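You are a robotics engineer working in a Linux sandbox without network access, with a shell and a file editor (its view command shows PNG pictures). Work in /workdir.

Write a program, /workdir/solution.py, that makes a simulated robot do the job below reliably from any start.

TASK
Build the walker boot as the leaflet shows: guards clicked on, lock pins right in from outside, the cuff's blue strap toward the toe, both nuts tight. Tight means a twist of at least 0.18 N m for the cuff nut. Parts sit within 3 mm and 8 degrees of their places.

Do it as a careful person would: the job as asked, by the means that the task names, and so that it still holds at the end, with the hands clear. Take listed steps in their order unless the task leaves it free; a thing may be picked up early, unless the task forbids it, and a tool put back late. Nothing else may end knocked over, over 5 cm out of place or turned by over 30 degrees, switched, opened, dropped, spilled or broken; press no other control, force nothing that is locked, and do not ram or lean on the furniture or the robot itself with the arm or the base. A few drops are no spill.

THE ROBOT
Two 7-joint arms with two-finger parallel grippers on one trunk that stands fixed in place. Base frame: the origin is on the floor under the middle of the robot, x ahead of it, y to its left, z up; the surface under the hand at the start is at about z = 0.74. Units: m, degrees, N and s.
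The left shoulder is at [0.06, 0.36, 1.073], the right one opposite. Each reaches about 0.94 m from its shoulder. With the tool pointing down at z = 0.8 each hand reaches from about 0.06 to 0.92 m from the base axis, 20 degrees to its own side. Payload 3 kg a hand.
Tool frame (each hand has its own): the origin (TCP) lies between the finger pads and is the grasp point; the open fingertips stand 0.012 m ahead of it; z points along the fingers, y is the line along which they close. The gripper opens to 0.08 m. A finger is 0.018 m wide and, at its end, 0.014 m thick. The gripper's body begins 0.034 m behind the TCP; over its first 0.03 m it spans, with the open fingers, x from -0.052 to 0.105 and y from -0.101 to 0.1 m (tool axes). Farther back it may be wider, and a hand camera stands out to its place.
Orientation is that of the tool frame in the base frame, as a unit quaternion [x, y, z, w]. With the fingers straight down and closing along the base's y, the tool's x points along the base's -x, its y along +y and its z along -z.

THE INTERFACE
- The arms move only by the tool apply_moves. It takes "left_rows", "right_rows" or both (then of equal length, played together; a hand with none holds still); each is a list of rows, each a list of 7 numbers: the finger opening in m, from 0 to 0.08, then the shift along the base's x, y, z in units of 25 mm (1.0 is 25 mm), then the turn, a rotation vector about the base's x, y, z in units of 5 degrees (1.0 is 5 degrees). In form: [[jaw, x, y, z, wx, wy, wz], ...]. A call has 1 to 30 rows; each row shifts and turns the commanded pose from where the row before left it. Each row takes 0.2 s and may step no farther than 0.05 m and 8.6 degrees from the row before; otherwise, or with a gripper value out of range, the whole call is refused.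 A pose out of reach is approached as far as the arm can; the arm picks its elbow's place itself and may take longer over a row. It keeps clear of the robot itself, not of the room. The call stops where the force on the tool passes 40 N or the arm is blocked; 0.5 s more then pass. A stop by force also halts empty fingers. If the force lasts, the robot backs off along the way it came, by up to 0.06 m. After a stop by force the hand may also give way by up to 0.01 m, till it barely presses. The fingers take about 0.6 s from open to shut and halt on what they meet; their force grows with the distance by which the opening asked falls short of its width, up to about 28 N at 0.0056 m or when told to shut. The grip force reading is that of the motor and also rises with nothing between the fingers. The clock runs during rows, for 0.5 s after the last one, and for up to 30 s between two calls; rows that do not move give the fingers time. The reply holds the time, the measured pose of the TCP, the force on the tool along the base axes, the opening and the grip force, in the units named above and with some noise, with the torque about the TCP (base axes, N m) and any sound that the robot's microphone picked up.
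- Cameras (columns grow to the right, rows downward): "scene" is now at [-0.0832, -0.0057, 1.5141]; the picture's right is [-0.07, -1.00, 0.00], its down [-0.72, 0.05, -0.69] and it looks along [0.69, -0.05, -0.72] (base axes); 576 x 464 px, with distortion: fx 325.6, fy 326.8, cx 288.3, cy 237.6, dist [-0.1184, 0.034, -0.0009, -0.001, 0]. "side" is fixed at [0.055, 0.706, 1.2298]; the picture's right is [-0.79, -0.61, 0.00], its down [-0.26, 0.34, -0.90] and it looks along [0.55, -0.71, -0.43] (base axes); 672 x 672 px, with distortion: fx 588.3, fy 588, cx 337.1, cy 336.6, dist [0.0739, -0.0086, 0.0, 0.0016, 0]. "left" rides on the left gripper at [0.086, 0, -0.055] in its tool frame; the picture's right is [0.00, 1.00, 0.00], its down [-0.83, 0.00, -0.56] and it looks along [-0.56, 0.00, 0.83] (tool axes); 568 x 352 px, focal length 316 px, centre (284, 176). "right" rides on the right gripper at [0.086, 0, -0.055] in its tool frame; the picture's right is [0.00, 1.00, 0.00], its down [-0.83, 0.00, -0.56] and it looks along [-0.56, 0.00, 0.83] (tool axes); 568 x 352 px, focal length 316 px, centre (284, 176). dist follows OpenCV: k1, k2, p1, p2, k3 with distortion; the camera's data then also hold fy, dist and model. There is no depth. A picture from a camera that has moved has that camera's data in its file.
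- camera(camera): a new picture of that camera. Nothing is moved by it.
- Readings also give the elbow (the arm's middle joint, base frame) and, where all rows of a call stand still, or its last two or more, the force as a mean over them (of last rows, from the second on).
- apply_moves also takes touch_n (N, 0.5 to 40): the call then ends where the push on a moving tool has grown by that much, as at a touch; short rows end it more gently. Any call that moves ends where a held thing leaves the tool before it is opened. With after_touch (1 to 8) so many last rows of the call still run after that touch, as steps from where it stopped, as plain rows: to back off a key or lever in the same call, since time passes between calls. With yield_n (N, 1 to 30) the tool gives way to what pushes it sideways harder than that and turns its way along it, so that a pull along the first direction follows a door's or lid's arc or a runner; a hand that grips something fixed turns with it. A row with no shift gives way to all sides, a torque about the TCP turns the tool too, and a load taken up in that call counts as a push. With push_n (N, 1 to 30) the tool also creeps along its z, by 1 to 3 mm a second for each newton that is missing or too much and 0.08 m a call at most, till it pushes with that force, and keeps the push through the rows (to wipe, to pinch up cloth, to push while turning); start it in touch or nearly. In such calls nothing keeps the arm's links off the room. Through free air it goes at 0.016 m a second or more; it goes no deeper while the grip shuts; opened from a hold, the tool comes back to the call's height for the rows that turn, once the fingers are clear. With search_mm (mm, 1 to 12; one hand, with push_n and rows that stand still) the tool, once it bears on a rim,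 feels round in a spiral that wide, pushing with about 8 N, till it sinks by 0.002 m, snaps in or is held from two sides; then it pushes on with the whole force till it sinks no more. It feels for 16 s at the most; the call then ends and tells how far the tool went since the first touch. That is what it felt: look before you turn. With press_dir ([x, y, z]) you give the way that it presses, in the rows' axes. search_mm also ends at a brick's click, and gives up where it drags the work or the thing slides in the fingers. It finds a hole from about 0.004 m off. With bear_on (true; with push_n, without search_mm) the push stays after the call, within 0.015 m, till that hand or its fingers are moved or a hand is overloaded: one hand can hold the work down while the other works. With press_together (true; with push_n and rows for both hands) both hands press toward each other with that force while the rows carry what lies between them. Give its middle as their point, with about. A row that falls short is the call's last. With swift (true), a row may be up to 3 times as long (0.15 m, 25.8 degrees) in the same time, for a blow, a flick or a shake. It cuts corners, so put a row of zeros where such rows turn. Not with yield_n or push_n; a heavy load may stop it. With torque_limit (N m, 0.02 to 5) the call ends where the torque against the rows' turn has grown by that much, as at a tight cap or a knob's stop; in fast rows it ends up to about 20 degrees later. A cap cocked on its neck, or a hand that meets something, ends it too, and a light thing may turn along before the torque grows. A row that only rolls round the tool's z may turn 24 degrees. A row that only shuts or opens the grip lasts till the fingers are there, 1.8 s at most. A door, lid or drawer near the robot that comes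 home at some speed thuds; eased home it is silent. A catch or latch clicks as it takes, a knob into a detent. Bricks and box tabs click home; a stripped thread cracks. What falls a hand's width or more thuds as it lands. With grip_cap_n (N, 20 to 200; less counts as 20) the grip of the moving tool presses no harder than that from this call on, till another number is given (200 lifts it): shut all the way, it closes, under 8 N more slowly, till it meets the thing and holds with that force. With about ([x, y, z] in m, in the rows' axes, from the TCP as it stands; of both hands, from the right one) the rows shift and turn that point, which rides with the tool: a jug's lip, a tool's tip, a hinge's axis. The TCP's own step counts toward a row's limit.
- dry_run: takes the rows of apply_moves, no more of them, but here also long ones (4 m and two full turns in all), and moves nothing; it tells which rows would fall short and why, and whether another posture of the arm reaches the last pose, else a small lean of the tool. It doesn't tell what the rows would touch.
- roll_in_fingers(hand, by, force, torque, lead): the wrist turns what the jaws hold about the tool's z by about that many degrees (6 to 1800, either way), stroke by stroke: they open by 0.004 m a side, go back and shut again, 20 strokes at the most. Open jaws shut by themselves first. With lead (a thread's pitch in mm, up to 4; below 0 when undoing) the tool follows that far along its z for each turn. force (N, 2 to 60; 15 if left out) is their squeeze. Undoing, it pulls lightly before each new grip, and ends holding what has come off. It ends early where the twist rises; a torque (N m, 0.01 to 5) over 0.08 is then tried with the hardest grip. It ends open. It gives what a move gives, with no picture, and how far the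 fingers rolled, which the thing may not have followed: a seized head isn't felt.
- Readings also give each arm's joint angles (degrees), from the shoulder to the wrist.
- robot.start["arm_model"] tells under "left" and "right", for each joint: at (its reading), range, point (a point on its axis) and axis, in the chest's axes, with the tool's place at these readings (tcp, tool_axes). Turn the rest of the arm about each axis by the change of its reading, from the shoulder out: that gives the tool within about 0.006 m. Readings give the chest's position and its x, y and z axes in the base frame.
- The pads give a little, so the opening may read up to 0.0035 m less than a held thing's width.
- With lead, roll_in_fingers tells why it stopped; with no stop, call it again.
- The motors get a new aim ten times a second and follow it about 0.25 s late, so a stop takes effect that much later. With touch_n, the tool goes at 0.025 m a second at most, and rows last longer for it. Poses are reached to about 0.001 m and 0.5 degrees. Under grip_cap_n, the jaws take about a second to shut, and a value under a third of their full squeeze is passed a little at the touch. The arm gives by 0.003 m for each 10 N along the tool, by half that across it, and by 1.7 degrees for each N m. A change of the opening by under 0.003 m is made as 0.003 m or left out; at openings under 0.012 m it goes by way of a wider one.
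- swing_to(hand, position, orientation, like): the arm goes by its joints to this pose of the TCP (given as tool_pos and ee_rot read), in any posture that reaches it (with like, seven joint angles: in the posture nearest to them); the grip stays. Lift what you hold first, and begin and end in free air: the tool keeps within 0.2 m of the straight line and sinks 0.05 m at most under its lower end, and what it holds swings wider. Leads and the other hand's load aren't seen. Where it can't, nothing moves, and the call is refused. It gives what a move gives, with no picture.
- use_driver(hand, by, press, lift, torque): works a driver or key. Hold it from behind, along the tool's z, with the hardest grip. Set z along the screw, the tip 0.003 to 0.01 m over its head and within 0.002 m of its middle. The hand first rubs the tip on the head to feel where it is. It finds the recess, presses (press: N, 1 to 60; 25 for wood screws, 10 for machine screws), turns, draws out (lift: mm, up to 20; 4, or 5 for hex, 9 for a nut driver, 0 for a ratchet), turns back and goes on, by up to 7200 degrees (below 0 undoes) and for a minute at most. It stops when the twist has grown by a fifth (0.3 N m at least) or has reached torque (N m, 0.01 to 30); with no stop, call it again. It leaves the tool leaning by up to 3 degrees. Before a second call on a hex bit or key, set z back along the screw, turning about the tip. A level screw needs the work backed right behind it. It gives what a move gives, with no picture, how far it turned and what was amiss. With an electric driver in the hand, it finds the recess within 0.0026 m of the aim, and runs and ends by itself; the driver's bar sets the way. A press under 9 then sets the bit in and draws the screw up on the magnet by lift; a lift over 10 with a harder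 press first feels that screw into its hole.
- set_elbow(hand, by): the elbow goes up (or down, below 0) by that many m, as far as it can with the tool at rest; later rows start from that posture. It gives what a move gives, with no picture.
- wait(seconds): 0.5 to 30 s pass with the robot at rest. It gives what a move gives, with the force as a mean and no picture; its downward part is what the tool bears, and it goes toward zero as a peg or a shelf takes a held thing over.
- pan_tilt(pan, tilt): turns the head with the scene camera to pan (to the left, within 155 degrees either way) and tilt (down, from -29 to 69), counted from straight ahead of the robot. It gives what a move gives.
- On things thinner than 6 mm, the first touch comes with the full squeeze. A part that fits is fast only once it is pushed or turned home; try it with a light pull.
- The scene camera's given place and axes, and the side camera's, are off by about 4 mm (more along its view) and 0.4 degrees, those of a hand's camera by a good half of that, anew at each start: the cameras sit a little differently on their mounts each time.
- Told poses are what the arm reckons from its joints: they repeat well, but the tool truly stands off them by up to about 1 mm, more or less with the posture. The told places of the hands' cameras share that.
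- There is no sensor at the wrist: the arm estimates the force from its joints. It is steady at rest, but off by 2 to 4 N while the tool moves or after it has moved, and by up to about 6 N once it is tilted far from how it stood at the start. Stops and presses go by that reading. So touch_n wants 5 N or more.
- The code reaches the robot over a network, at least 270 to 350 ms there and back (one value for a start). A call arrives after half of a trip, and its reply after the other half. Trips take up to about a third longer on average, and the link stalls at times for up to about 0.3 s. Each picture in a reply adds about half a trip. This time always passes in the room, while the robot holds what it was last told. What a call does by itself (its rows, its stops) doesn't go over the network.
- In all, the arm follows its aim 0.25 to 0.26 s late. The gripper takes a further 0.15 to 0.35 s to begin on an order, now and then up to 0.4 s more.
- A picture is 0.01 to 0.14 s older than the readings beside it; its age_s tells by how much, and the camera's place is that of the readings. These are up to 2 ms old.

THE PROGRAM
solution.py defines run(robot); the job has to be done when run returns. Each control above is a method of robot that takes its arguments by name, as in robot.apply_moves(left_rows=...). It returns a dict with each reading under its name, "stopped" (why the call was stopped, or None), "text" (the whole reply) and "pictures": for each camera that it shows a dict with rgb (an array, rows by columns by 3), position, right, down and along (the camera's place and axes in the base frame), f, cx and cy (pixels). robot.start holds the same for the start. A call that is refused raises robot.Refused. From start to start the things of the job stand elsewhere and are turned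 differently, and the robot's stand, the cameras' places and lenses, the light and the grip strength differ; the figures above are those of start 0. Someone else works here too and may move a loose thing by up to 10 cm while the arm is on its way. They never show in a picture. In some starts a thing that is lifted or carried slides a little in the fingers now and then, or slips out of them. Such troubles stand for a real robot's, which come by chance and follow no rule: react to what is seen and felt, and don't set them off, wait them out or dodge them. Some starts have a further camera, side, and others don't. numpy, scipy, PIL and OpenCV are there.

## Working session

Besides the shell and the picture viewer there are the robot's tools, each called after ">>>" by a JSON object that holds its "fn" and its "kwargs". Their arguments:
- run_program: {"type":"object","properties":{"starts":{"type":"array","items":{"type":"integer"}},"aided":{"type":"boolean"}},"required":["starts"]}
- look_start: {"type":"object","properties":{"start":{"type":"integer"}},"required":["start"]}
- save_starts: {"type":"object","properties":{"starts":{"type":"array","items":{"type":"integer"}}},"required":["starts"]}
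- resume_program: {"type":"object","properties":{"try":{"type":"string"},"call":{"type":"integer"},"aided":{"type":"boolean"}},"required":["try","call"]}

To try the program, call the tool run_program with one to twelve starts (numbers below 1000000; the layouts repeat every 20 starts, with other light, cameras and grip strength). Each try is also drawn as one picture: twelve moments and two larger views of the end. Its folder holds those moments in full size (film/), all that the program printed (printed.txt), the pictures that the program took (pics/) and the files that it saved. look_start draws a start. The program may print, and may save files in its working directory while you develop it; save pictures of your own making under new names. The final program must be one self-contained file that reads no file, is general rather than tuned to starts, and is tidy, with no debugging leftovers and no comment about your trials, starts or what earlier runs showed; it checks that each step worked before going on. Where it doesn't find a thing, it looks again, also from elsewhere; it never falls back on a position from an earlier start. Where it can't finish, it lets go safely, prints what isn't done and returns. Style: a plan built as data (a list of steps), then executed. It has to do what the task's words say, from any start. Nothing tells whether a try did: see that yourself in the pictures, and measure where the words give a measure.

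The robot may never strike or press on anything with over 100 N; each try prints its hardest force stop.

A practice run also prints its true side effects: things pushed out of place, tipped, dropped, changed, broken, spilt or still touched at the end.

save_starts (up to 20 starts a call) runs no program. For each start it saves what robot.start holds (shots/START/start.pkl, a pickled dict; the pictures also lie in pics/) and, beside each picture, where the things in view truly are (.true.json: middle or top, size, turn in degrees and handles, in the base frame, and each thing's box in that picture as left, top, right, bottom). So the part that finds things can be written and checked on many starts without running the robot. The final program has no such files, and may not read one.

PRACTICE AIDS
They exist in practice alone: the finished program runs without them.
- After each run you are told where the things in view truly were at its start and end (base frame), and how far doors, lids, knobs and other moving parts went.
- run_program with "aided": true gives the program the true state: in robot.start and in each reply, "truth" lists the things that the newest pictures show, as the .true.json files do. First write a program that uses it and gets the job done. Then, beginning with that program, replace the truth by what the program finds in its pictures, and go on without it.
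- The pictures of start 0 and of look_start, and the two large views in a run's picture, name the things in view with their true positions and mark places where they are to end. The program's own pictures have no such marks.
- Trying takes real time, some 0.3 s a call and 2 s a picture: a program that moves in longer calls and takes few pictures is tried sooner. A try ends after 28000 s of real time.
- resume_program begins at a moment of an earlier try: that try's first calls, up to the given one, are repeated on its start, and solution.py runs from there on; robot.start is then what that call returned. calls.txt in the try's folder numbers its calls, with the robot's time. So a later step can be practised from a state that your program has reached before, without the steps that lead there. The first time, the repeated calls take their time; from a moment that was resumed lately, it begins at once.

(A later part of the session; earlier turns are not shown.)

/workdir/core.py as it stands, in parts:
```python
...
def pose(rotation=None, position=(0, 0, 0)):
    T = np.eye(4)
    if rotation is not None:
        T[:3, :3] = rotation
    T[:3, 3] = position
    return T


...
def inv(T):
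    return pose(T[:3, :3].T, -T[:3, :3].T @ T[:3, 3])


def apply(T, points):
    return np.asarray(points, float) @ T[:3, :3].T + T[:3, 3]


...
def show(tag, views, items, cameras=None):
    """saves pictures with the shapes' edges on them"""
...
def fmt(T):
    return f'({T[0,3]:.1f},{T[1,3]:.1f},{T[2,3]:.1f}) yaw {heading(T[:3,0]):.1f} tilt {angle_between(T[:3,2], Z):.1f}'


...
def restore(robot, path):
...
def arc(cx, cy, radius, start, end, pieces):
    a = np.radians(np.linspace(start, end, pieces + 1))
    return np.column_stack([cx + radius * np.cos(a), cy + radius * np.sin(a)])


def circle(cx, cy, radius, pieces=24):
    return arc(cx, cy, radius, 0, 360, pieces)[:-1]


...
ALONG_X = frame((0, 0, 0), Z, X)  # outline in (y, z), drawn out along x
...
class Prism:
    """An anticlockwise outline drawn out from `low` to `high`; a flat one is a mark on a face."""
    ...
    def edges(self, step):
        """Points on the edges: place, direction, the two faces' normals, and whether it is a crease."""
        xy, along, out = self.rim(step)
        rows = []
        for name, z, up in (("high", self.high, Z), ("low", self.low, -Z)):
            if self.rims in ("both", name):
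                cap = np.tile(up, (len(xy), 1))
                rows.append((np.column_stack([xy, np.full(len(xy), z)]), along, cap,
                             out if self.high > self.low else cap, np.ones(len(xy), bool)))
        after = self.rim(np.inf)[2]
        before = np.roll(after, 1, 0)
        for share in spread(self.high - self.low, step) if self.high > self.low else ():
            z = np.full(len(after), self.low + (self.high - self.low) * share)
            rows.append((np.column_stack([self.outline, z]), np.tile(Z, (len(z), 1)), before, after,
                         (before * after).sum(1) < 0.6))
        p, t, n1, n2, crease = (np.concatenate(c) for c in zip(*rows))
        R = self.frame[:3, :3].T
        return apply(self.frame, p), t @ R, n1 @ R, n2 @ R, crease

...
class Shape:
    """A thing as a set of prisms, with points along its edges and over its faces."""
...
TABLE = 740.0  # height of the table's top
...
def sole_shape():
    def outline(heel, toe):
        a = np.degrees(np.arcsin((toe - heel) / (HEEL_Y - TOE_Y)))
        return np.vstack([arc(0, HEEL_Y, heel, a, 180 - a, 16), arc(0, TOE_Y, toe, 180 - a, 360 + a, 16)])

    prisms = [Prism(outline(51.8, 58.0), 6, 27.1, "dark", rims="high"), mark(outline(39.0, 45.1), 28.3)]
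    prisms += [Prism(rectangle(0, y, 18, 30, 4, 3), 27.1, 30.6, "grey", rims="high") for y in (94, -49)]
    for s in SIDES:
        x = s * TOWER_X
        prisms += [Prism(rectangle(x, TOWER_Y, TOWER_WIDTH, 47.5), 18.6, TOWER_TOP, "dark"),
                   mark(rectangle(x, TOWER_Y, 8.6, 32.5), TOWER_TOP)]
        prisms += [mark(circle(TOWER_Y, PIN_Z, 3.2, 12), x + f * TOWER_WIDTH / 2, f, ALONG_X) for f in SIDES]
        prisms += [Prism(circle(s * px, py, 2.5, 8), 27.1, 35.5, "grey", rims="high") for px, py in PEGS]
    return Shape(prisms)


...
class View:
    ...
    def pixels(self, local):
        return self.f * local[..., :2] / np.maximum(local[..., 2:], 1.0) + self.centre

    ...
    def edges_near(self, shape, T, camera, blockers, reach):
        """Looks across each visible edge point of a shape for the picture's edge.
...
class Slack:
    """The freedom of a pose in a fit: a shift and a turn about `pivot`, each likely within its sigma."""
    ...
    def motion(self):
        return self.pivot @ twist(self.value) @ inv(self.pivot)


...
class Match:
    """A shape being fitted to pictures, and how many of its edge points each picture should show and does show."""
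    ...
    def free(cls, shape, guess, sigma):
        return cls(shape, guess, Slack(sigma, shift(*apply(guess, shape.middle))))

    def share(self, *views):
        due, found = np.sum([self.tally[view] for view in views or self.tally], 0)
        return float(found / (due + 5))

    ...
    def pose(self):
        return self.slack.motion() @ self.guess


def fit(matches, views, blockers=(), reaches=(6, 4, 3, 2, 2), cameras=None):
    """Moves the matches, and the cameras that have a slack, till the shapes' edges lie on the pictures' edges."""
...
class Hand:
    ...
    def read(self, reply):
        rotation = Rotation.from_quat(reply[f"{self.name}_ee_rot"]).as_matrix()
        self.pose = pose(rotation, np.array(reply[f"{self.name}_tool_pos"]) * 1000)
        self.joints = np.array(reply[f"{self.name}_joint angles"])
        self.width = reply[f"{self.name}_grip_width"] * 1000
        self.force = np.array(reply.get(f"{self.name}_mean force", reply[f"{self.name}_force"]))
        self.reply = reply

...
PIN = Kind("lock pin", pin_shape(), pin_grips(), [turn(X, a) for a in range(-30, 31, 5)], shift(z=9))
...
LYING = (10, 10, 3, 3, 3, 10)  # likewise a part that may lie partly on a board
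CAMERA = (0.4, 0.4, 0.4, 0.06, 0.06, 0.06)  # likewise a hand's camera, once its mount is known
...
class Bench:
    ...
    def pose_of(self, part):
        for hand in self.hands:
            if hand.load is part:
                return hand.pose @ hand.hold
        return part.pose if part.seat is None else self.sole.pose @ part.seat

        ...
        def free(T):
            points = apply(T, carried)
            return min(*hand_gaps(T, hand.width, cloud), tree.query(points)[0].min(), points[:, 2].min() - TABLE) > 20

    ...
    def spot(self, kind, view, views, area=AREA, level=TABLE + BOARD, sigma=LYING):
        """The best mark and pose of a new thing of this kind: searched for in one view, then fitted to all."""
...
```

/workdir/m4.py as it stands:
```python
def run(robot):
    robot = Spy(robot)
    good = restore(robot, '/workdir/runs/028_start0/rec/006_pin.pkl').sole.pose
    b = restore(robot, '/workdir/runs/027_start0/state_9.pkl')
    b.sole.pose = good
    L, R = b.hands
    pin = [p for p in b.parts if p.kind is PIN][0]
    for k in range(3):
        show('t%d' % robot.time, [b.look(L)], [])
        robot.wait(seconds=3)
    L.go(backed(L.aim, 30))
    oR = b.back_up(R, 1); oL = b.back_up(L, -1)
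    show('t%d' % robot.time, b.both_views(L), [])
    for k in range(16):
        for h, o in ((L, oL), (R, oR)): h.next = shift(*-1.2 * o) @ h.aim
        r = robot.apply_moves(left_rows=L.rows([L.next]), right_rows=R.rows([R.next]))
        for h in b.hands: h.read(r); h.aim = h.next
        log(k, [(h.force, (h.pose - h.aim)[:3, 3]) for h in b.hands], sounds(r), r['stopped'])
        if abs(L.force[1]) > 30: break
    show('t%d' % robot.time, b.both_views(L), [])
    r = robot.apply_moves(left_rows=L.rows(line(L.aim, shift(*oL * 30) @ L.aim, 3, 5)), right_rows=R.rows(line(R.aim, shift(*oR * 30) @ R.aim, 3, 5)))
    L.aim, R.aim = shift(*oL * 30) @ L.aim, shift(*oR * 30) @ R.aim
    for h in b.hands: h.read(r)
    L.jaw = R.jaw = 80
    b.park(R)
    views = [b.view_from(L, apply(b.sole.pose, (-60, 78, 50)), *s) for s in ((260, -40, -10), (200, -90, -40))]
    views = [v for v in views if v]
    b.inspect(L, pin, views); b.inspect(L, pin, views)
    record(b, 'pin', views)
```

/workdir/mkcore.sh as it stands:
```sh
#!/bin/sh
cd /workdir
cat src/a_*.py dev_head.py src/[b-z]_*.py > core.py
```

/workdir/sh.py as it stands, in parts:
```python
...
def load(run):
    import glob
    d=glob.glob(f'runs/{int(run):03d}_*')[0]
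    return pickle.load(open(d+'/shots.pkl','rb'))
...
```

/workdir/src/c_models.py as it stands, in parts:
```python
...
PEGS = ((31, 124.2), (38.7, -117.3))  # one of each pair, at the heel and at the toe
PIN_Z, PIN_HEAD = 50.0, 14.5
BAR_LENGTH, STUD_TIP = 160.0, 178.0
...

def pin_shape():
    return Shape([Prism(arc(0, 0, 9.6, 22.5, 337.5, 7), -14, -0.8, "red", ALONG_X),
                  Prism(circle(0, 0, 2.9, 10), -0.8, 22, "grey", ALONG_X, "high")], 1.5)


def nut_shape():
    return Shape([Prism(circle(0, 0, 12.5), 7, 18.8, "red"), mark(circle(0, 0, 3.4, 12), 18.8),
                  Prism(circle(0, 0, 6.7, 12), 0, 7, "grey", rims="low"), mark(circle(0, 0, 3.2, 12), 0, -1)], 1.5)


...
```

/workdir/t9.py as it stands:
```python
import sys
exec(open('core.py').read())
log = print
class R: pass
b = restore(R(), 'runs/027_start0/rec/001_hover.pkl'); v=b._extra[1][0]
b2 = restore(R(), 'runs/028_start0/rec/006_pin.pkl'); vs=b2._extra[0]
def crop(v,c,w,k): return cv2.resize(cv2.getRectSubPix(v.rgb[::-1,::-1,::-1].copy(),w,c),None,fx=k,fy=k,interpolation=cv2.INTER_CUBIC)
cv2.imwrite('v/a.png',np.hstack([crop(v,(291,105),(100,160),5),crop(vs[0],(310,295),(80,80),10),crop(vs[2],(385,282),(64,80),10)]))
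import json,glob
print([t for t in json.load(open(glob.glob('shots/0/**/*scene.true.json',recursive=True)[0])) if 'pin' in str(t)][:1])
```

```bash
cd /workdir && sh mkcore.sh && python3 t9.py; ls runs | tail -12; ls runs/027_start0 runs/027_start0/rec runs/028_start0/rec; cat tr2.py; python3 tr2.py 0 | head -40
```

```text
[]
018_start0
019_start0
020_start0
021_start0
022_start0
023_start0
024_start0
025_start0
026_start0
027_start0
028_start0
029_start0
runs/027_start0:
calls.txt
dbg
film.png
o.txt
printed.txt
rec
solution.py
state_8.pkl
state_9.pkl

runs/027_start0/rec:
001_hover.pkl
003_backed.pkl

runs/028_start0/rec:
006_pin.pkl
012_pin.pkl
import json,sys,glob,pickle
import numpy as np
def truth(s):
    T={}
    for c in ['scene','left','right','side']:
        try: d=json.load(open(f'shots/{s}/pics/000_{c}.true.json'))
        except Exception as e: continue
        for t in d['things']:
            T[(t['name'],tuple(t['centre']))]=t
    return sorted(T.values(),key=lambda t:(t['name'],t['centre']))
if __name__=='__main__':
    A={}
    for s in range(20):
        for t in truth(s): A.setdefault(t['name'],[]).append((s,t))
    for n,l in A.items():
        print(n, set(tuple(t['size']) for s,t in l))
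        print('  '+' | '.join(f"{s}:{t['centre'][0]:.2f},{t['centre'][1]:.2f},{t['centre'][2]:.3f} y{t['yaw']:.0f} t{t['tilt']}" for s,t in l))
    for s in range(20):
        d=pickle.load(open(f'shots/{s}/start.pkl','rb'))
        print(s,list(d['pictures']),d['left_tool_pos'],d['right_tool_pos'],d['chest position'],d['chest axes'][0],d['head pan, tilt'],d['pictures']['left']['f'],d['pictures']['left']['rgb'].shape,d['pictures']['scene']['f'],d['pictures']['scene']['rgb'].shape)
boot left board {(0.268, 0.27, 0.02)}
  0:0.60,0.27,0.750 y-96 t0 | 1:0.57,0.24,0.750 y-93 t0 | 2:0.44,0.37,0.750 y-91 t0 | 3:0.62,0.26,0.750 y-107 t0 | 4:0.57,0.15,0.750 y-96 t0 | 5:0.57,0.32,0.750 y-94 t0 | 6:0.49,0.22,0.750 y-86 t0 | 7:0.51,0.18,0.750 y-89 t0 | 8:0.51,0.23,0.750 y-92 t0 | 9:0.56,0.15,0.750 y-101 t0 | 10:0.54,0.37,0.750 y-87 t0 | 11:0.46,0.22,0.750 y-102 t0 | 12:0.54,0.10,0.750 y-99 t0 | 13:0.61,0.37,0.750 y-104 t0 | 15:0.64,0.31,0.750 y-97 t0 | 16:0.60,0.34,0.750 y-81 t0 | 17:0.59,0.15,0.750 y-92 t0 | 18:0.51,0.26,0.750 y-92 t0 | 19:0.53,0.32,0.750 y-93 t0
boot right board {(0.268, 0.27, 0.008)}
  0:0.62,-0.40,0.744 y-88 t0 | 1:0.55,-0.39,0.744 y-89 t0 | 2:0.48,-0.29,0.744 y-95 t0 | 3:0.63,-0.35,0.744 y-86 t0 | 4:0.56,-0.48,0.744 y-88 t0 | 6:0.52,-0.40,0.744 y-85 t0 | 7:0.51,-0.45,0.744 y-88 t0 | 8:0.52,-0.40,0.744 y-88 t0 | 9:0.58,-0.49,0.744 y-96 t0 | 12:0.55,-0.48,0.744 y-89 t0 | 13:0.61,-0.29,0.744 y-90 t0 | 14:0.47,-0.34,0.744 y-90 t0 | 15:0.67,-0.30,0.744 y-83 t0 | 16:0.63,-0.29,0.744 y-86 t0 | 17:0.62,-0.42,0.744 y-80 t0 | 19:0.56,-0.34,0.744 y-90 t0
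boot sole {(0.134, 0.282, 0.066)}
  0:0.63,-0.06,0.773 y-75 t0 | 1:0.59,-0.09,0.773 y-98 t0 | 2:0.47,0.05,0.773 y-110 t0 | 3:0.59,-0.08,0.773 y-88 t0 | 4:0.57,-0.13,0.773 y-70 t0 | 5:0.54,-0.05,0.773 y-90 t0 | 6:0.48,-0.09,0.773 y-80 t0 | 7:0.54,-0.17,0.773 y-110 t0 | 8:0.50,-0.11,0.773 y-117 t0 | 9:0.56,-0.18,0.773 y-96 t0 | 10:0.52,0.04,0.773 y-90 t0 | 11:0.44,-0.12,0.773 y-107 t0 | 12:0.54,-0.18,0.773 y-100 t0 | 13:0.62,0.07,0.773 y-73 t0 | 14:0.47,-0.08,0.773 y-89 t0 | 15:0.66,-0.01,0.773 y-72 t0 | 16:0.59,0.04,0.773 y-87 t0 | 17:0.58,-0.15,0.773 y-84 t0 | 18:0.49,-0.06,0.773 y-75 t0 | 19:0.58,-0.04,0.773 y-114 t0
boot upright {(0.016, 0.046, 0.178)}
  0:0.50,0.32,0.764 y-33 t90 | 0:0.57,0.31,0.764 y-33 t90 | 1:0.47,0.28,0.764 y-29 t90 | 1:0.53,0.28,0.764 y-29 t90 | 2:0.34,0.41,0.764 y-34 t90 | 2:0.41,0.41,0.764 y-34 t90 | 3:0.54,0.33,0.764 y-50 t90 | 3:0.60,0.31,0.764 y-50 t90 | 4:0.47,0.19,0.764 y-37 t90 | 4:0.54,0.19,0.764 y-37 t90 | 5:0.47,0.36,0.764 y-37 t90 | 5:0.54,0.36,0.764 y-37 t90 | 6:0.39,0.25,0.764 y-31 t90 | 6:0.46,0.26,0.764 y-31 t90 | 7:0.40,0.21,0.764 y-25 t90 | 7:0.47,0.21,0.764 y-25 t90 | 8:0.41,0.27,0.764 y-30 t90 | 8:0.47,0.26,0.764 y-30 t90 | 9:0.46,0.21,0.764 y-43 t90 | 9:0.53,0.20,0.764 y-43 t90 | 10:0.44,0.40,0.764 y-28 t90 | 10:0.51,0.40,0.764 y-28 t90 | 11:0.36,0.28,0.764 y-47 t90 | 11:0.43,0.26,0.764 y-47 t90 | 12:0.44,0.16,0.764 y-45 t90 | 12:0.51,0.15,0.764 y-45 t90 | 13:0.52,0.43,0.764 y-51 t90 | 13:0.58,0.41,0.764 y-51 t90 | 14:0.34,0.33,0.764 y-28 t90 | 14:0.41,0.33,0.764 y-28 t90 | 15:0.54,0.36,0.764 y-43 t90 | 15:0.60,0.35,0.764 y-43 t90 | 16:0.49,0.35,0.764 y-28 t90 | 16:0.56,0.37,0.764 y-28 t90 | 17:0.49,0.20,0.764 y-31 t90 | 17:0.56,0.19,0.764 y-31 t90 | 18:0.40,0.30,0.764 y-36 t90 | 18:0.47,0.30,0.764 y-36 t90 | 19:0.43,0.36,0.764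 y-37 t90 | 19:0.49,0.36,0.764 y-37 t90
calf cuff {(0.138, 0.1, 0.045)}
  0:0.68,0.31,0.770 y-96 t0 | 1:0.73,0.30,0.768 y-173 t6 | 2:0.53,0.45,0.770 y-11 t0 | 3:0.75,0.31,0.770 y72 t0 | 4:0.71,0.23,0.769 y-164 t8 | 5:0.67,0.40,0.770 y84 t0 | 6:0.60,0.33,0.770 y-158 t9 | 7:0.67,0.25,0.768 y-64 t6 | 8:0.67,0.29,0.768 y-29 t7 | 9:0.67,0.20,0.770 y163 t0 | 10:0.67,0.42,0.770 y176 t0 | 11:0.61,0.28,0.771 y-109 t10 | 12:0.65,0.18,0.770 y19 t0 | 13:0.73,0.44,0.770 y-108 t0 | 14:0.54,0.37,0.770 y18 t0 | 15:0.77,0.37,0.770 y-23 t0 | 16:0.72,0.44,0.770 y81 t0 | 17:0.74,0.20,0.769 y-12 t8 | 18:0.60,0.35,0.770 y-14 t0 | 19:0.62,0.41,0.770 y139 t0
cuff nut {(0.026, 0.026, 0.019)}
  0:0.64,0.19,0.757 y174 t0 | 0:0.69,0.18,0.757 y174 t0 | 1:0.61,0.16,0.757 y177 t0 | 1:0.66,0.16,0.757 y177 t0 | 2:0.48,0.30,0.757 y179 t0 | 2:0.54,0.29,0.757 y179 t0 | 3:0.65,0.18,0.757 y163 t0 | 3:0.70,0.16,0.757 y163 t0 | 4:0.61,0.07,0.757 y174 t0 | 4:0.66,0.06,0.757 y174 t0 | 5:0.61,0.24,0.757 y176 t0 | 5:0.67,0.24,0.757 y176 t0 | 6:0.54,0.15,0.757 y-176 t0 | 6:0.60,0.15,0.757 y-176 t0 | 7:0.55,0.10,0.757 y-179 t0 | 7:0.61,0.10,0.757 y-179 t0 | 8:0.55,0.15,0.757 y178 t0 | 8:0.61,0.15,0.757 y178 t0 | 9:0.58,0.07,0.757 y169 t0 | 9:0.64,0.06,0.757 y169 t0 | 10:0.59,0.29,0.757 y-177 t0 | 10:0.65,0.30,0.757 y-177 t0 | 11:0.49,0.14,0.757 y168 t0 | 11:0.54,0.13,0.757 y168 t0 | 12:0.57,0.02,0.757 y171 t0 | 12:0.62,0.01,0.757 y171 t0 | 13:0.64,0.28,0.757 y166 t0 | 13:0.69,0.27,0.757 y166 t0 | 14:0.50,0.22,0.757 y-177 t0 | 14:0.55,0.23,0.757 y-177 t0 | 15:0.67,0.23,0.757 y173 t0 | 15:0.73,0.22,0.757 y173 t0 | 16:0.66,0.27,0.757 y-171 t0 | 16:0.71,0.28,0.757 y-171 t0 | 17:0.63,0.08,0.757 y178 t0 | 17:0.69,0.08,0.757 y178 t0 | 18:0.55,0.19,0.757 y178 t0 | 18:0.60,0.19,0.757 y178 t0 | 19:0.57,0.24,0.757 y177 t0 | 19:0.62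,0.24,0.757 y177 t0
forefoot cushion {(0.056, 0.092, 0.011)}
  0:0.68,-0.31,0.753 y-88 t0 | 1:0.62,-0.29,0.753 y-89 t0 | 2:0.55,-0.20,0.753 y-95 t0 | 3:0.69,-0.25,0.753 y-86 t0 | 4:0.62,-0.39,0.753 y-88 t0 | 5:0.63,-0.24,0.753 y-89 t0 | 6:0.58,-0.30,0.753 y-85 t0 | 7:0.57,-0.35,0.753 y-88 t0 | 8:0.58,-0.31,0.753 y-88 t0 | 9:0.66,-0.41,0.753 y-96 t0 | 10:0.62,-0.20,0.753 y-84 t0 | 11:0.55,-0.30,0.753 y-89 t0 | 12:0.65,-0.42,0.753 y76 t0 | 13:0.68,-0.20,0.753 y-90 t0 | 14:0.53,-0.25,0.753 y-90 t0 | 15:0.72,-0.20,0.753 y-83 t0 | 16:0.69,-0.20,0.753 y-86 t0 | 17:0.73,-0.35,0.753 y-79 t0 | 18:0.57,-0.26,0.753 y-89 t0 | 19:0.63,-0.25,0.753 y-90 t0
heel guard {(0.097, 0.034, 0.04)}
  0:0.65,-0.45,0.768 y-88 t0 | 1:0.58,-0.43,0.768 y-89 t0 | 2:0.50,-0.34,0.768 y-95 t0 | 3:0.66,-0.39,0.768 y-86 t0 | 4:0.59,-0.53,0.768 y-88 t0 | 5:0.59,-0.39,0.768 y-89 t0 | 6:0.55,-0.44,0.768 y-85 t0 | 7:0.54,-0.49,0.768 y-88 t0 | 8:0.54,-0.45,0.768 y-88 t0 | 9:0.60,-0.54,0.768 y-96 t0 | 10:0.59,-0.34,0.768 y-84 t0 | 11:0.51,-0.44,0.768 y-89 t0 | 12:0.58,-0.53,0.768 y-89 t0 | 13:0.64,-0.34,0.768 y-90 t0 | 14:0.49,-0.39,0.768 y-90 t0 | 15:0.68,-0.33,0.768 y106 t0 | 16:0.66,-0.34,0.768 y-86 t0 | 17:0.66,-0.47,0.768 y-80 t0 | 18:0.54,-0.40,0.768 y-89 t0 | 19:0.58,-0.40,0.768 y-66 t0
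lock pin {(0.038, 0.018, 0.018)}
  0:0.48,0.18,0.757 y-96 t0 | 0:0.55,0.17,0.757 y-96 t0 | 1:0.46,0.14,0.757 y-93 t0 | 1:0.53,0.14,0.757 y-93 t0 | 2:0.34,0.27,0.757 y-91 t0 | 2:0.40,0.27,0.757 y-91 t0 | 3:0.49,0.19,0.757 y-107 t0 | 3:0.56,0.17,0.757 y-107 t0 | 4:0.46,0.06,0.757 y-96 t0 | 4:0.52,0.05,0.757 y-96 t0 | 5:0.46,0.22,0.757 y-94 t0 | 5:0.53,0.22,0.757 y-94 t0 | 6:0.40,0.11,0.757 y-86 t0 | 6:0.46,0.12,0.757 y-86 t0 | 7:0.40,0.07,0.757 y-89 t0 | 7:0.47,0.07,0.757 y-89 t0 | 8:0.40,0.13,0.757 y-92 t0 | 8:0.47,0.12,0.757 y-92 t0 | 9:0.43,0.07,0.757 y-101 t0 | 9:0.50,0.06,0.757 y-101 t0 | 10:0.45,0.26,0.757 y-87 t0 | 10:0.51,0.26,0.757 y-87 t0 | 11:0.33,0.14,0.757 y-102 t0 | 11:0.40,0.13,0.757 y-102 t0 | 12:0.42,0.02,0.757 y-99 t0 | 12:0.48,0.01,0.757 y-99 t0 | 13:0.48,0.29,0.757 y-104 t0 | 13:0.55,0.27,0.757 y-104 t0 | 14:0.35,0.19,0.757 y-87 t0 | 14:0.42,0.19,0.757 y-87 t0 | 15:0.52,0.22,0.757 y-97 t0 | 15:0.59,0.21,0.757 y-97 t0 | 16:0.52,0.22,0.757 y-81 t0 | 16:0.58,0.23,0.757 y-81 t0 | 17:0.48,0.06,0.757 y-92 t0 | 17:0.55,0.05,0.757 y-92 t0 | 18:0.40,0.16,0.757 y-92 t0 | 18:0.47,0.16,0.757 y-92 t0 | 19:0.42,0.22,0.757 y-93 t0 | 19:0.49,0.22,0.757 y-93 t0
long heel wedge {(0.056, 0.094, 0.015)}
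  0:0.52,-0.41,0.755 y-106 t0 | 1:0.48,-0.39,0.755 y-89 t0 | 2:0.40,-0.28,0.755 y-95 t0 | 3:0.55,-0.35,0.755 y-86 t0 | 4:0.42,-0.51,0.755 y-47 t8 | 5:0.49,-0.34,0.755 y-89 t0 | 6:0.45,-0.40,0.755 y-85 t0 | 7:0.43,-0.45,0.755 y-88 t0 | 8:0.42,-0.40,0.755 y73 t0 | 9:0.51,-0.48,0.755 y-96 t0 | 10:0.48,-0.31,0.755 y-84 t0 | 11:0.41,-0.40,0.755 y-89 t0 | 12:0.44,-0.47,0.755 y99 t0 | 13:0.54,-0.29,0.755 y-90 t0 | 14:0.36,-0.35,0.755 y98 t0 | 15:0.59,-0.31,0.755 y-83 t0 | 16:0.55,-0.30,0.755 y-86 t0 | 17:0.55,-0.44,0.755 y-80 t0 | 18:0.42,-0.38,0.755 y81 t0 | 19:0.44,-0.34,0.755 y68 t0
middle heel wedge {(0.056, 0.079, 0.015)}
  0:0.53,-0.51,0.755 y53 t0 | 1:0.45,-0.50,0.755 y-169 t0 | 2:0.36,-0.40,0.755 y118 t0 | 3:0.55,-0.48,0.755 y-6 t0 | 4:0.51,-0.62,0.755 y112 t0 | 5:0.45,-0.47,0.755 y152 t0 | 6:0.47,-0.54,0.754 y-4 t9 | 7:0.40,-0.54,0.755 y-73 t0 | 8:0.66,-0.53,0.754 y-97 t10 | 9:0.49,-0.59,0.755 y149 t0 | 10:0.44,-0.44,0.754 y167 t12 | 11:0.43,-0.54,0.754 y45 t9 | 12:0.42,-0.63,0.754 y179 t9 | 13:0.52,-0.39,0.755 y130 t0 | 14:0.42,-0.47,0.755 y95 t0 | 15:0.61,-0.40,0.755 y-83 t0 | 16:0.55,-0.39,0.755 y11 t0 | 17:0.48,-0.58,0.747 y-141 t0 | 18:0.44,-0.49,0.755 y-58 t10 | 19:0.43,-0.45,0.755 y-82 t0
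short heel wedge {(0.056, 0.074, 0.011)}
  0:0.55,-0.31,0.753 y-88 t0 | 1:0.48,-0.30,0.753 y-89 t0 | 2:0.42,-0.20,0.753 y-95 t0 | 3:0.56,-0.26,0.753 y-86 t0 | 4:0.49,-0.40,0.753 y-88 t0 | 5:0.50,-0.25,0.753 y-89 t0 | 6:0.45,-0.31,0.753 y-85 t0 | 7:0.44,-0.36,0.753 y-88 t0 | 8:0.45,-0.31,0.753 y-88 t0 | 9:0.53,-0.40,0.753 y-96 t0 | 10:0.48,-0.22,0.753 y-84 t0 | 11:0.41,-0.30,0.753 y-89 t0 | 12:0.49,-0.39,0.753 y-89 t0 | 13:0.55,-0.20,0.753 y-90 t0 | 14:0.40,-0.26,0.753 y-90 t0 | 15:0.59,-0.22,0.753 y-83 t0 | 16:0.55,-0.21,0.753 y-86 t0 | 17:0.54,-0.35,0.753 y-80 t0 | 18:0.44,-0.26,0.753 y-89 t0 | 19:0.50,-0.26,0.753 y-90 t0
toe guard {(0.113, 0.046, 0.026)}
  0:0.72,-0.45,0.761 y-88 t0 | 1:0.67,-0.41,0.761 y149 t0 | 2:0.58,-0.35,0.761 y-95 t0 | 3:0.74,-0.39,0.761 y-86 t0 | 4:0.65,-0.53,0.761 y86 t0 | 5:0.67,-0.37,0.761 y-89 t0 | 6:0.63,-0.43,0.761 y-85 t0 | 7:0.61,-0.49,0.761 y-88 t0 | 8:0.63,-0.42,0.761 y-51 t0 | 9:0.68,-0.55,0.761 y-96 t0 | 10:0.67,-0.34,0.761 y-84 t0 | 11:0.58,-0.40,0.761 y74 t0 | 12:0.66,-0.53,0.761 y-89 t0 | 13:0.72,-0.34,0.761 y-90 t0 | 14:0.58,-0.37,0.761 y128 t0 | 15:0.77,-0.34,0.761 y-83 t0 | 16:0.73,-0.30,0.761 y104 t0 | 17:0.73,-0.45,0.761 y-80 t0 | 18:0.61,-0.40,0.761 y-89 t0 | 19:0.67,-0.39,0.761 y-90 t0
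boot leaflet {(0.42, 0.193, 0.265)}
  5:0.89,-0.09,0.873 y-77 t0 | 11:0.76,-0.13,0.873 y-96 t0 | 14:0.76,-0.07,0.873 y-83 t0 | 18:0.85,-0.07,0.873 y-73 t0
0 ['scene', 'right', 'left', 'side'] [0.4747, 0.2131, 1.0956] [0.5413, -0.1811, 1.0467] [-0.0001, 0.0001, 1.073] [1.0, -0.0004, 0.0] [-4.1, 46.5] 315.7 (352, 568, 3) 325.6 (464, 576, 3)
1 ['scene', 'right', 'left', 'side'] [0.6287, 0.2504, 1.0705] [0.6019, -0.199, 1.0881] [0.0, -0.0002, 1.073] [1.0, -0.0004, 0.0] [-6.0, 46.6] 315.7 (352, 568, 3) 325.0 (464, 576, 3)
2 ['scene', 'right', 'left', 'side'] [0.4739, 0.3882, 0.9997] [0.406, -0.0613, 1.0691] [0.0001, -0.0, 1.0731] [1.0, 0.0, 0.0] [0.6, 52.9] 315.7 (352, 568, 3) 297.4 (464, 576, 3)
3 ['scene', 'right', 'left', 'side'] [0.5913, 0.3044, 1.0579] [0.652, -0.2075, 1.0205] [0.0, 0.0, 1.0731] [1.0, -0.0004, 0.0] [-2.8, 48.3] 315.7 (352, 568, 3) 303.7 (464, 576, 3)
4 ['scene', 'right', 'left', 'side'] [0.6068, 0.2, 1.0858] [0.474, -0.321, 1.0619] [-0.0001, 0.0001, 1.0732] [1.0, -0.0004, 0.0] [-14.1, 48.9] 315.7 (352, 568, 3) 297.8 (464, 576, 3)
5 ['scene', 'right', 'left', 'side'] [0.4884, 0.2522, 1.0317] [0.6458, -0.1579, 1.0596] [0.0001, 0.0, 1.0732] [1.0, 0.0, 0.0] [-4.1, 50.3] 315.7 (352, 568, 3) 259.5 (464, 576, 3)
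6 ['scene', 'right', 'left', 'side'] [0.5936, 0.2228, 1.0804] [0.5093, -0.2033, 1.0258] [-0.0001, -0.0, 1.073] [1.0, 0.0, 0.0] [-7.2, 52.4] 315.7 (352, 568, 3) 320.0 (464, 576, 3)
7 ['scene', 'right', 'left', 'side'] [0.5467, 0.1267, 1.0093] [0.5111, -0.3173, 1.0746] [-0.0001, 0.0001, 1.0729] [1.0, -0.0004, 0.0] [-7.5, 50.7] 315.7 (352, 568, 3) 259.5 (464, 576, 3)
8 ['scene', 'right', 'left', 'side'] [0.5981, 0.2175, 1.0117] [0.6113, -0.2619, 1.0501] [-0.0001, -0.0001, 1.073] [1.0, 0.0, 0.0] [-4.0, 50.9] 315.7 (352, 568, 3) 292.9 (464, 576, 3)
9 ['scene', 'right', 'left', 'side'] [0.5448, 0.1269, 1.024] [0.5029, -0.311, 1.012] [0.0001, -0.0001, 1.0729] [1.0, -0.0004, 0.0] [-15.0, 51.0] 315.7 (352, 568, 3) 297.0 (464, 576, 3)
10 ['scene', 'right', 'left', 'side'] [0.5356, 0.4156, 1.01] [0.409, -0.0354, 1.0976] [0.0, 0.0, 1.073] [1.0, 0.0, 0.0] [-1.1, 50.2] 315.7 (352, 568, 3) 281.5 (464, 576, 3)
11 ['scene', 'right', 'left', 'side'] [0.5144, 0.2059, 1.0297] [0.5101, -0.1555, 1.0266] [0.0001, 0.0001, 1.073] [1.0, -0.0004, 0.0] [-10.5, 61.5] 315.7 (352, 568, 3) 337.5 (464, 576, 3)
```

View /workdir/v/a.png

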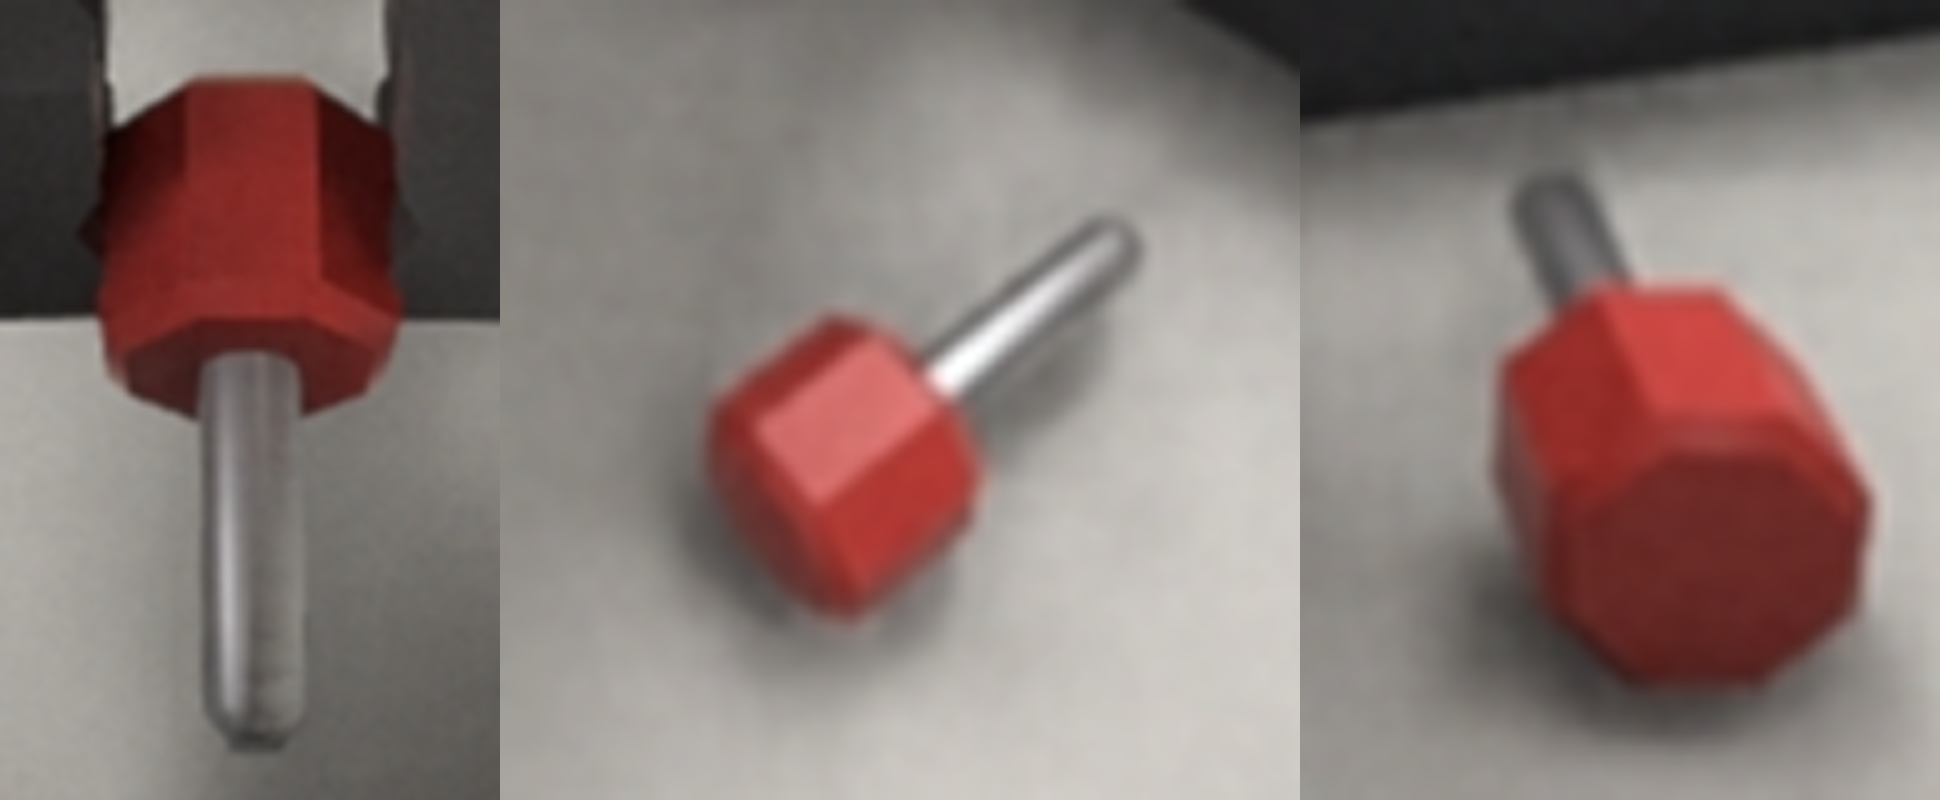

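```bash
cd /workdir && sed -i 's/(before \* after).sum(1) < 0.6))/(before * after).sum(1) < 0.75))/' src/b_shape.py && sed -i 's/Prism(circle(s \* px, py, 2.5, 8)/Prism(circle(s * px, py, 2.5, 10)/' src/c_models.py && sh mkcore.sh && cat > t9.py <<'E'
import sys
exec(open('core.py').read())
log = print
class R: pass
b = restore(R(), 'runs/027_start0/rec/001_hover.pkl'); hv=b._extra[1]
b2 = restore(R(), 'runs/028_start0/rec/006_pin.pkl'); vs=b2._extra[0]
def mk(R=9.7,r=8.1,H=14,c=1.5,L=21.5,E=23.5,s=2.9,t=1.5):
    return Shape([Prism(arc(0,0,R,22.5,337.5,7),-H+c,-c,"red",ALONG_X),Prism(arc(0,0,r,22.5,337.5,7),-H,0,"red",ALONG_X),
      Prism(circle(0,0,s,10),0,L,"grey",ALONG_X,"none"),Prism(circle(0,0,t,10),L,E,"grey",ALONG_X,"high")],1.5)
PIN.shape=mk()
b2.parts=[p for p in b2.parts if p.kind is not PIN]
m,T=b2.spot(PIN,vs[0],vs,(560,700,-30,120),TABLE)
print(m,fmt(T))
Th=b.pose_of(b.left.load)
def ev(**k):
    sh=mk(**k); out=[]
    m=Match.free(sh,T,LYING); cams={v:Slack(CAMERA) for v in vs}; fit([m],vs,[],(4,3,2,2),cams)
    m2=Match.free(sh,Th,(2,2,2,3,3,3)); fit([m2],hv[:1],[],(4,3,2,2))
    def res(m,views,cams):
        r=[]
        for v in views:
            cam=v.pose@cams[v].motion() if v in cams else v.pose
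            p,n,f,w=v.edges_near(sh,m.pose,cam,[],2); loc=apply(inv(cam)@m.pose,p)
            e=((v.pixels(loc)-f)*n).sum(1)*loc[:,2]/v.f; r+=list(np.where(w>0,np.minimum(np.abs(e),0.5),0.5))
        return np.mean(r)
    return res(m,vs,cams),res(m2,hv[:1],{}),m,m2,cams
P=dict(R=9.7,r=8.1,H=14,c=1.5,L=21.5,E=23.5,s=2.9,t=1.5)
for it in range(2):
  for k in P:
    o=[(sum(ev(**(P|{k:P[k]+d}))[:2]),d) for d in (-.8,-.4,-.2,0,.2,.4,.8)]
    P[k]+=min(o)[1]; print(k,round(P[k],2),[round(x[0],3) for x in o])
a,c,m,m2,cams=ev(**P); print(a,c,m.share(),m2.share(),fmt(m.pose))
import shutil; shutil.rmtree('dbg',ignore_errors=True)
show('a',vs,[(m.shape,m.pose)],cams); show('b',hv[:1],[(m2.shape,m2.pose)])
E
python3 t9.py
```

```text
     lock pin search 0.84 share 0.76 mark 0.73 (633.6,47.8,748.8) yaw -92.6 tilt 1.4
     lock pin search 0.69 share 0.57 mark 0.51 (634.2,61.8,748.5) yaw 87.6 tilt 2.0
     lock pin search 0.64 share 0.21 mark 0.20 (625.9,56.7,746.8) yaw 173.2 tilt 3.7
0.7262806118552186 (633.6,47.8,748.8) yaw -92.6 tilt 1.4
R 9.5 [np.float64(0.584), np.float64(0.485), np.float64(0.463), np.float64(0.479), np.float64(0.503), np.float64(0.539), np.float64(0.579)]
r 7.9 [np.float64(0.623), np.float64(0.46), np.float64(0.457), np.float64(0.463), np.float64(0.477), np.float64(0.5), np.float64(0.539)]
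H 14.8 [np.float64(0.599), np.float64(0.585), np.float64(0.488), np.float64(0.457), np.float64(0.425), np.float64(0.399), np.float64(0.363)]
c 1.5 [np.float64(0.504), np.float64(0.441), np.float64(0.395), np.float64(0.363), np.float64(0.394), np.float64(0.433), np.float64(0.499)]
L 20.7 [np.float64(0.359), np.float64(0.363), np.float64(0.363), np.float64(0.363), np.float64(0.369), np.float64(0.373), np.float64(0.365)]
E 23.1 [np.float64(0.366), np.float64(0.346), np.float64(0.359), np.float64(0.359), np.float64(0.379), np.float64(0.401), np.float64(0.387)]
s 2.9 [np.float64(0.47), np.float64(0.422), np.float64(0.389), np.float64(0.346), np.float64(0.369), np.float64(0.421), np.float64(0.49)]
t 1.5 [np.float64(0.368), np.float64(0.36), np.float64(0.356), np.float64(0.346), np.float64(0.358), np.float64(0.364), np.float64(0.38)]
R 9.5 [np.float64(0.594), np.float64(0.442), np.float64(0.388), np.float64(0.346), np.float64(0.399), np.float64(0.458), np.float64(0.562)]
r 7.9 [np.float64(0.499), np.float64(0.437), np.float64(0.385), np.float64(0.346), np.float64(0.385), np.float64(0.442), np.float64(0.539)]
H 14.8 [np.float64(0.443), np.float64(0.375), np.float64(0.357), np.float64(0.346), np.float64(0.361), np.float64(0.387), np.float64(0.463)]
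c 1.5 [np.float64(0.518), np.float64(0.437), np.float64(0.39), np.float64(0.346), np.float64(0.374), np.float64(0.415), np.float64(0.49)]
L 20.7 [np.float64(0.355), np.float64(0.353), np.float64(0.349), np.float64(0.346), np.float64(0.346), np.float64(0.346), np.float64(0.352)]
E 23.1 [np.float64(0.368), np.float64(0.366), np.float64(0.356), np.float64(0.346), np.float64(0.359), np.float64(0.359), np.float64(0.401)]
s 2.9 [np.float64(0.47), np.float64(0.422), np.float64(0.389), np.float64(0.346), np.float64(0.369), np.float64(0.421), np.float64(0.49)]
t 1.5 [np.float64(0.368), np.float64(0.36), np.float64(0.356), np.float64(0.346), np.float64(0.358), np.float64(0.364), np.float64(0.38)]
0.21489178589805896 0.13100504068595362 0.775894538606403 0.8571428571428571 (633.5,47.3,748.8) yaw -92.6 tilt 0.7
   [dbg 0 a]
   [dbg 1 a]
   [dbg 2 a]
   [dbg 3 b]
```

```bash
cd /workdir && python3 - <<'E'
import re
s=open('src/c_models.py').read()
a=s.index('def pin_shape'); b=s.index('def nut_shape')
s=s[:a]+'''def pin_shape():
    return Shape([Prism(arc(0, 0, 9.5, 22.5, 337.5, 7), 1.5 - PIN_HEAD, -1.5, "red", ALONG_X),
                  Prism(arc(0, 0, 7.9, 22.5, 337.5, 7), -PIN_HEAD, 0, "red", ALONG_X),
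                  Prism(circle(0, 0, 2.9, 10), 0, 20.7, "grey", ALONG_X, "none"),
                  Prism(circle(0, 0, 1.5, 10), 20.7, 23.1, "grey", ALONG_X, "high")], 1.5)


'''+s[b:]
s=s.replace('PIN_Z, PIN_HEAD = 50.0, 14.5','PIN_Z, PIN_HEAD = 50.0, 14.8')
open('src/c_models.py','w').write(s)
E
grep -E "^  d |short|measure|inspect|choose" runs/027_start0/o.txt | cut -c1-170; head -c 1500 runs/027_start0/calls.txt; python3 - <<'E'
import pickle
d=pickle.load(open('/workdir/shots/0/start.pkl','rb')); print(list(d)); print(d['arm_model']['left']['range'])
E
```

```text
  choose lock pin: left grip 4 twin [-30.   0.   0.] cost 3.01 of 167 q [  9.  31.   8. 128.  57.  24.  50.] [ 28.  56. -14.  76.  52.  70. 102.]
  measure boot [0.74, 0.82] [ 0.68 -0.46 -0.14] held [0.53, 0.39] [ 2.21 -0.4  -2.81  0.34 -1.94 -0.58] n 15
  measure boot [0.74] [-2.24  1.82 -2.15] held [0.69] [-0.22 -0.2  -0.03  0.1  -2.4  -0.22] n 1
   short [-19.54   1.02   0.07]
   short [-18.82   1.1    0.02]
   short [-15.46  -0.94  -0.24]
  d 12 [-12.54  -0.69  -0.94] [ 1.3  2.2 -5.2] 
  d 8 [-8.92 -0.54 -1.05] [ 2.7  3.7 -5. ] 
  d 5 [-5.73 -0.05 -0.72] [ 2.9  3.8 -5.3] 
  d 3 [-4.24 -0.27 -0.52] [ 3.1  3.3 -4.7] 
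  d 1 [-2.95  0.07 -0.45] [ 2.1  6.2 -3.8] 
  d -1 [-2.07  0.78 -0.57] [ 2.3  8.3 -4. ] 
  d -3 [-1.24  1.31 -0.57] [ 0.6 10.2 -1.8] 
  d -5 [-0.19  1.91 -0.49] [ 0.8 12.4 -1.9] 
  d -7 [ 1.37  2.07 -0.34] [ 0.4 14.5 -3.1] 
  d -9 [ 2.58  2.42 -0.14] [-0.6 16.3 -1.9] 
  d -11 [3.68 2.83 0.02] [ 0.  16.2 -0.8] 
  d -13 [8.37 2.16 0.53] [ 2.2 12.6 -0.5] 
  d -15 [8.39 2.25 0.51] [-1.7 16.7  0.6] 
  inspect lock pin off [ 0.18 -2.54 -2.03 -0.02 -1.14  1.9 ] share 0.74 sole 0.35 [ 0.21  0.12  0.01  0.    0.   -1.02]
   [dbg 4 inspect]
1 2.9 s apply_moves
2 4.3 s swing_to
3 7.7 s apply_moves
4 9.1 s swing_to
5 9.4 s camera
6 15.8 s apply_moves
7 17.8 s swing_to
8 18.2 s camera
9 22.0 s apply_moves
10 23.2 s swing_to
11 23.5 s camera
12 26.6 s apply_moves
13 27.8 s swing_to
14 28.1 s camera
15 35.4 s apply_moves
16 37.5 s apply_moves
17 39.0 s swing_to
18 39.3 s camera
19 42.2 s apply_moves
20 43.3 s swing_to
21 43.6 s camera
22 48.0 s apply_moves
23 49.3 s swing_to
24 49.6 s camera
25 52.2 s apply_moves
26 53.4 s swing_to
27 53.7 s camera
28 57.5 s apply_moves
29 59.0 s swing_to
30 59.3 s camera
31 62.4 s apply_moves
32 63.6 s swing_to
33 68.1 s apply_moves
34 69.9 s swing_to
35 70.4 s camera
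36 74.2 s apply_moves
37 75.6 s swing_to
38 75.9 s camera
39 79.1 s apply_moves
40 80.3 s swing_to
41 80.6 s camera
42 85.4 s apply_moves
43 86.7 s swing_to
44 87.0 s camera
45 91.0 s apply_moves
46 92.2 s swing_to
47 92.5 s camera
48 95.5 s apply_moves
49 96.7 s swing_to
50 97.0 s camera
51 101.5 s apply_moves
52 102.9 s swing_to
53 103.2 s camera
54 106.1 s apply_moves
55 107.3 s swing_to
56 107.7 s camera
57 111.2 s apply_moves
58 112.6 s swing_to
59 113.0 s camera
60 116.5 s apply_moves
61 117.8 s swing_to
62 121.8 s apply_moves
63 123.1 s swing_to
64 123.4 s camera
65 125.2 s apply_moves
66 125.6 s camera
67 127.8 s apply_moves
68 129.0 s apply_moves
69 131.0 s apply_moves
70 133.0 s apply_moves
71 134.6 s apply_moves
72 139.4 s apply_moves
73 140.7 s swing_to
74 141.7 s apply_moves
75 146.9 s apply_moves
76 147.9['stopped', 'text', 'time_s', 'left_tool_pos', 'left_ee_rot', 'left_force', 'left_wrist_torque', 'left_grip_width', 'left_finger_force', 'left_joint angles', 'left_elbow', 'right_tool_pos', 'right_ee_rot', 'right_force', 'right_wrist_torque', 'right_grip_width', 'right_finger_force', 'right_joint angles', 'right_elbow', 'chest position', 'chest axes', 'head pan, tilt', 'pictures', 'arm_model']
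[[-164.0, 164.0], [-99.0, 99.0], [-164.0, 164.0], [6.0, 174.0], [-164.0, 164.0], [-33.0, 179.0], [-209.0, 119.0]]
```

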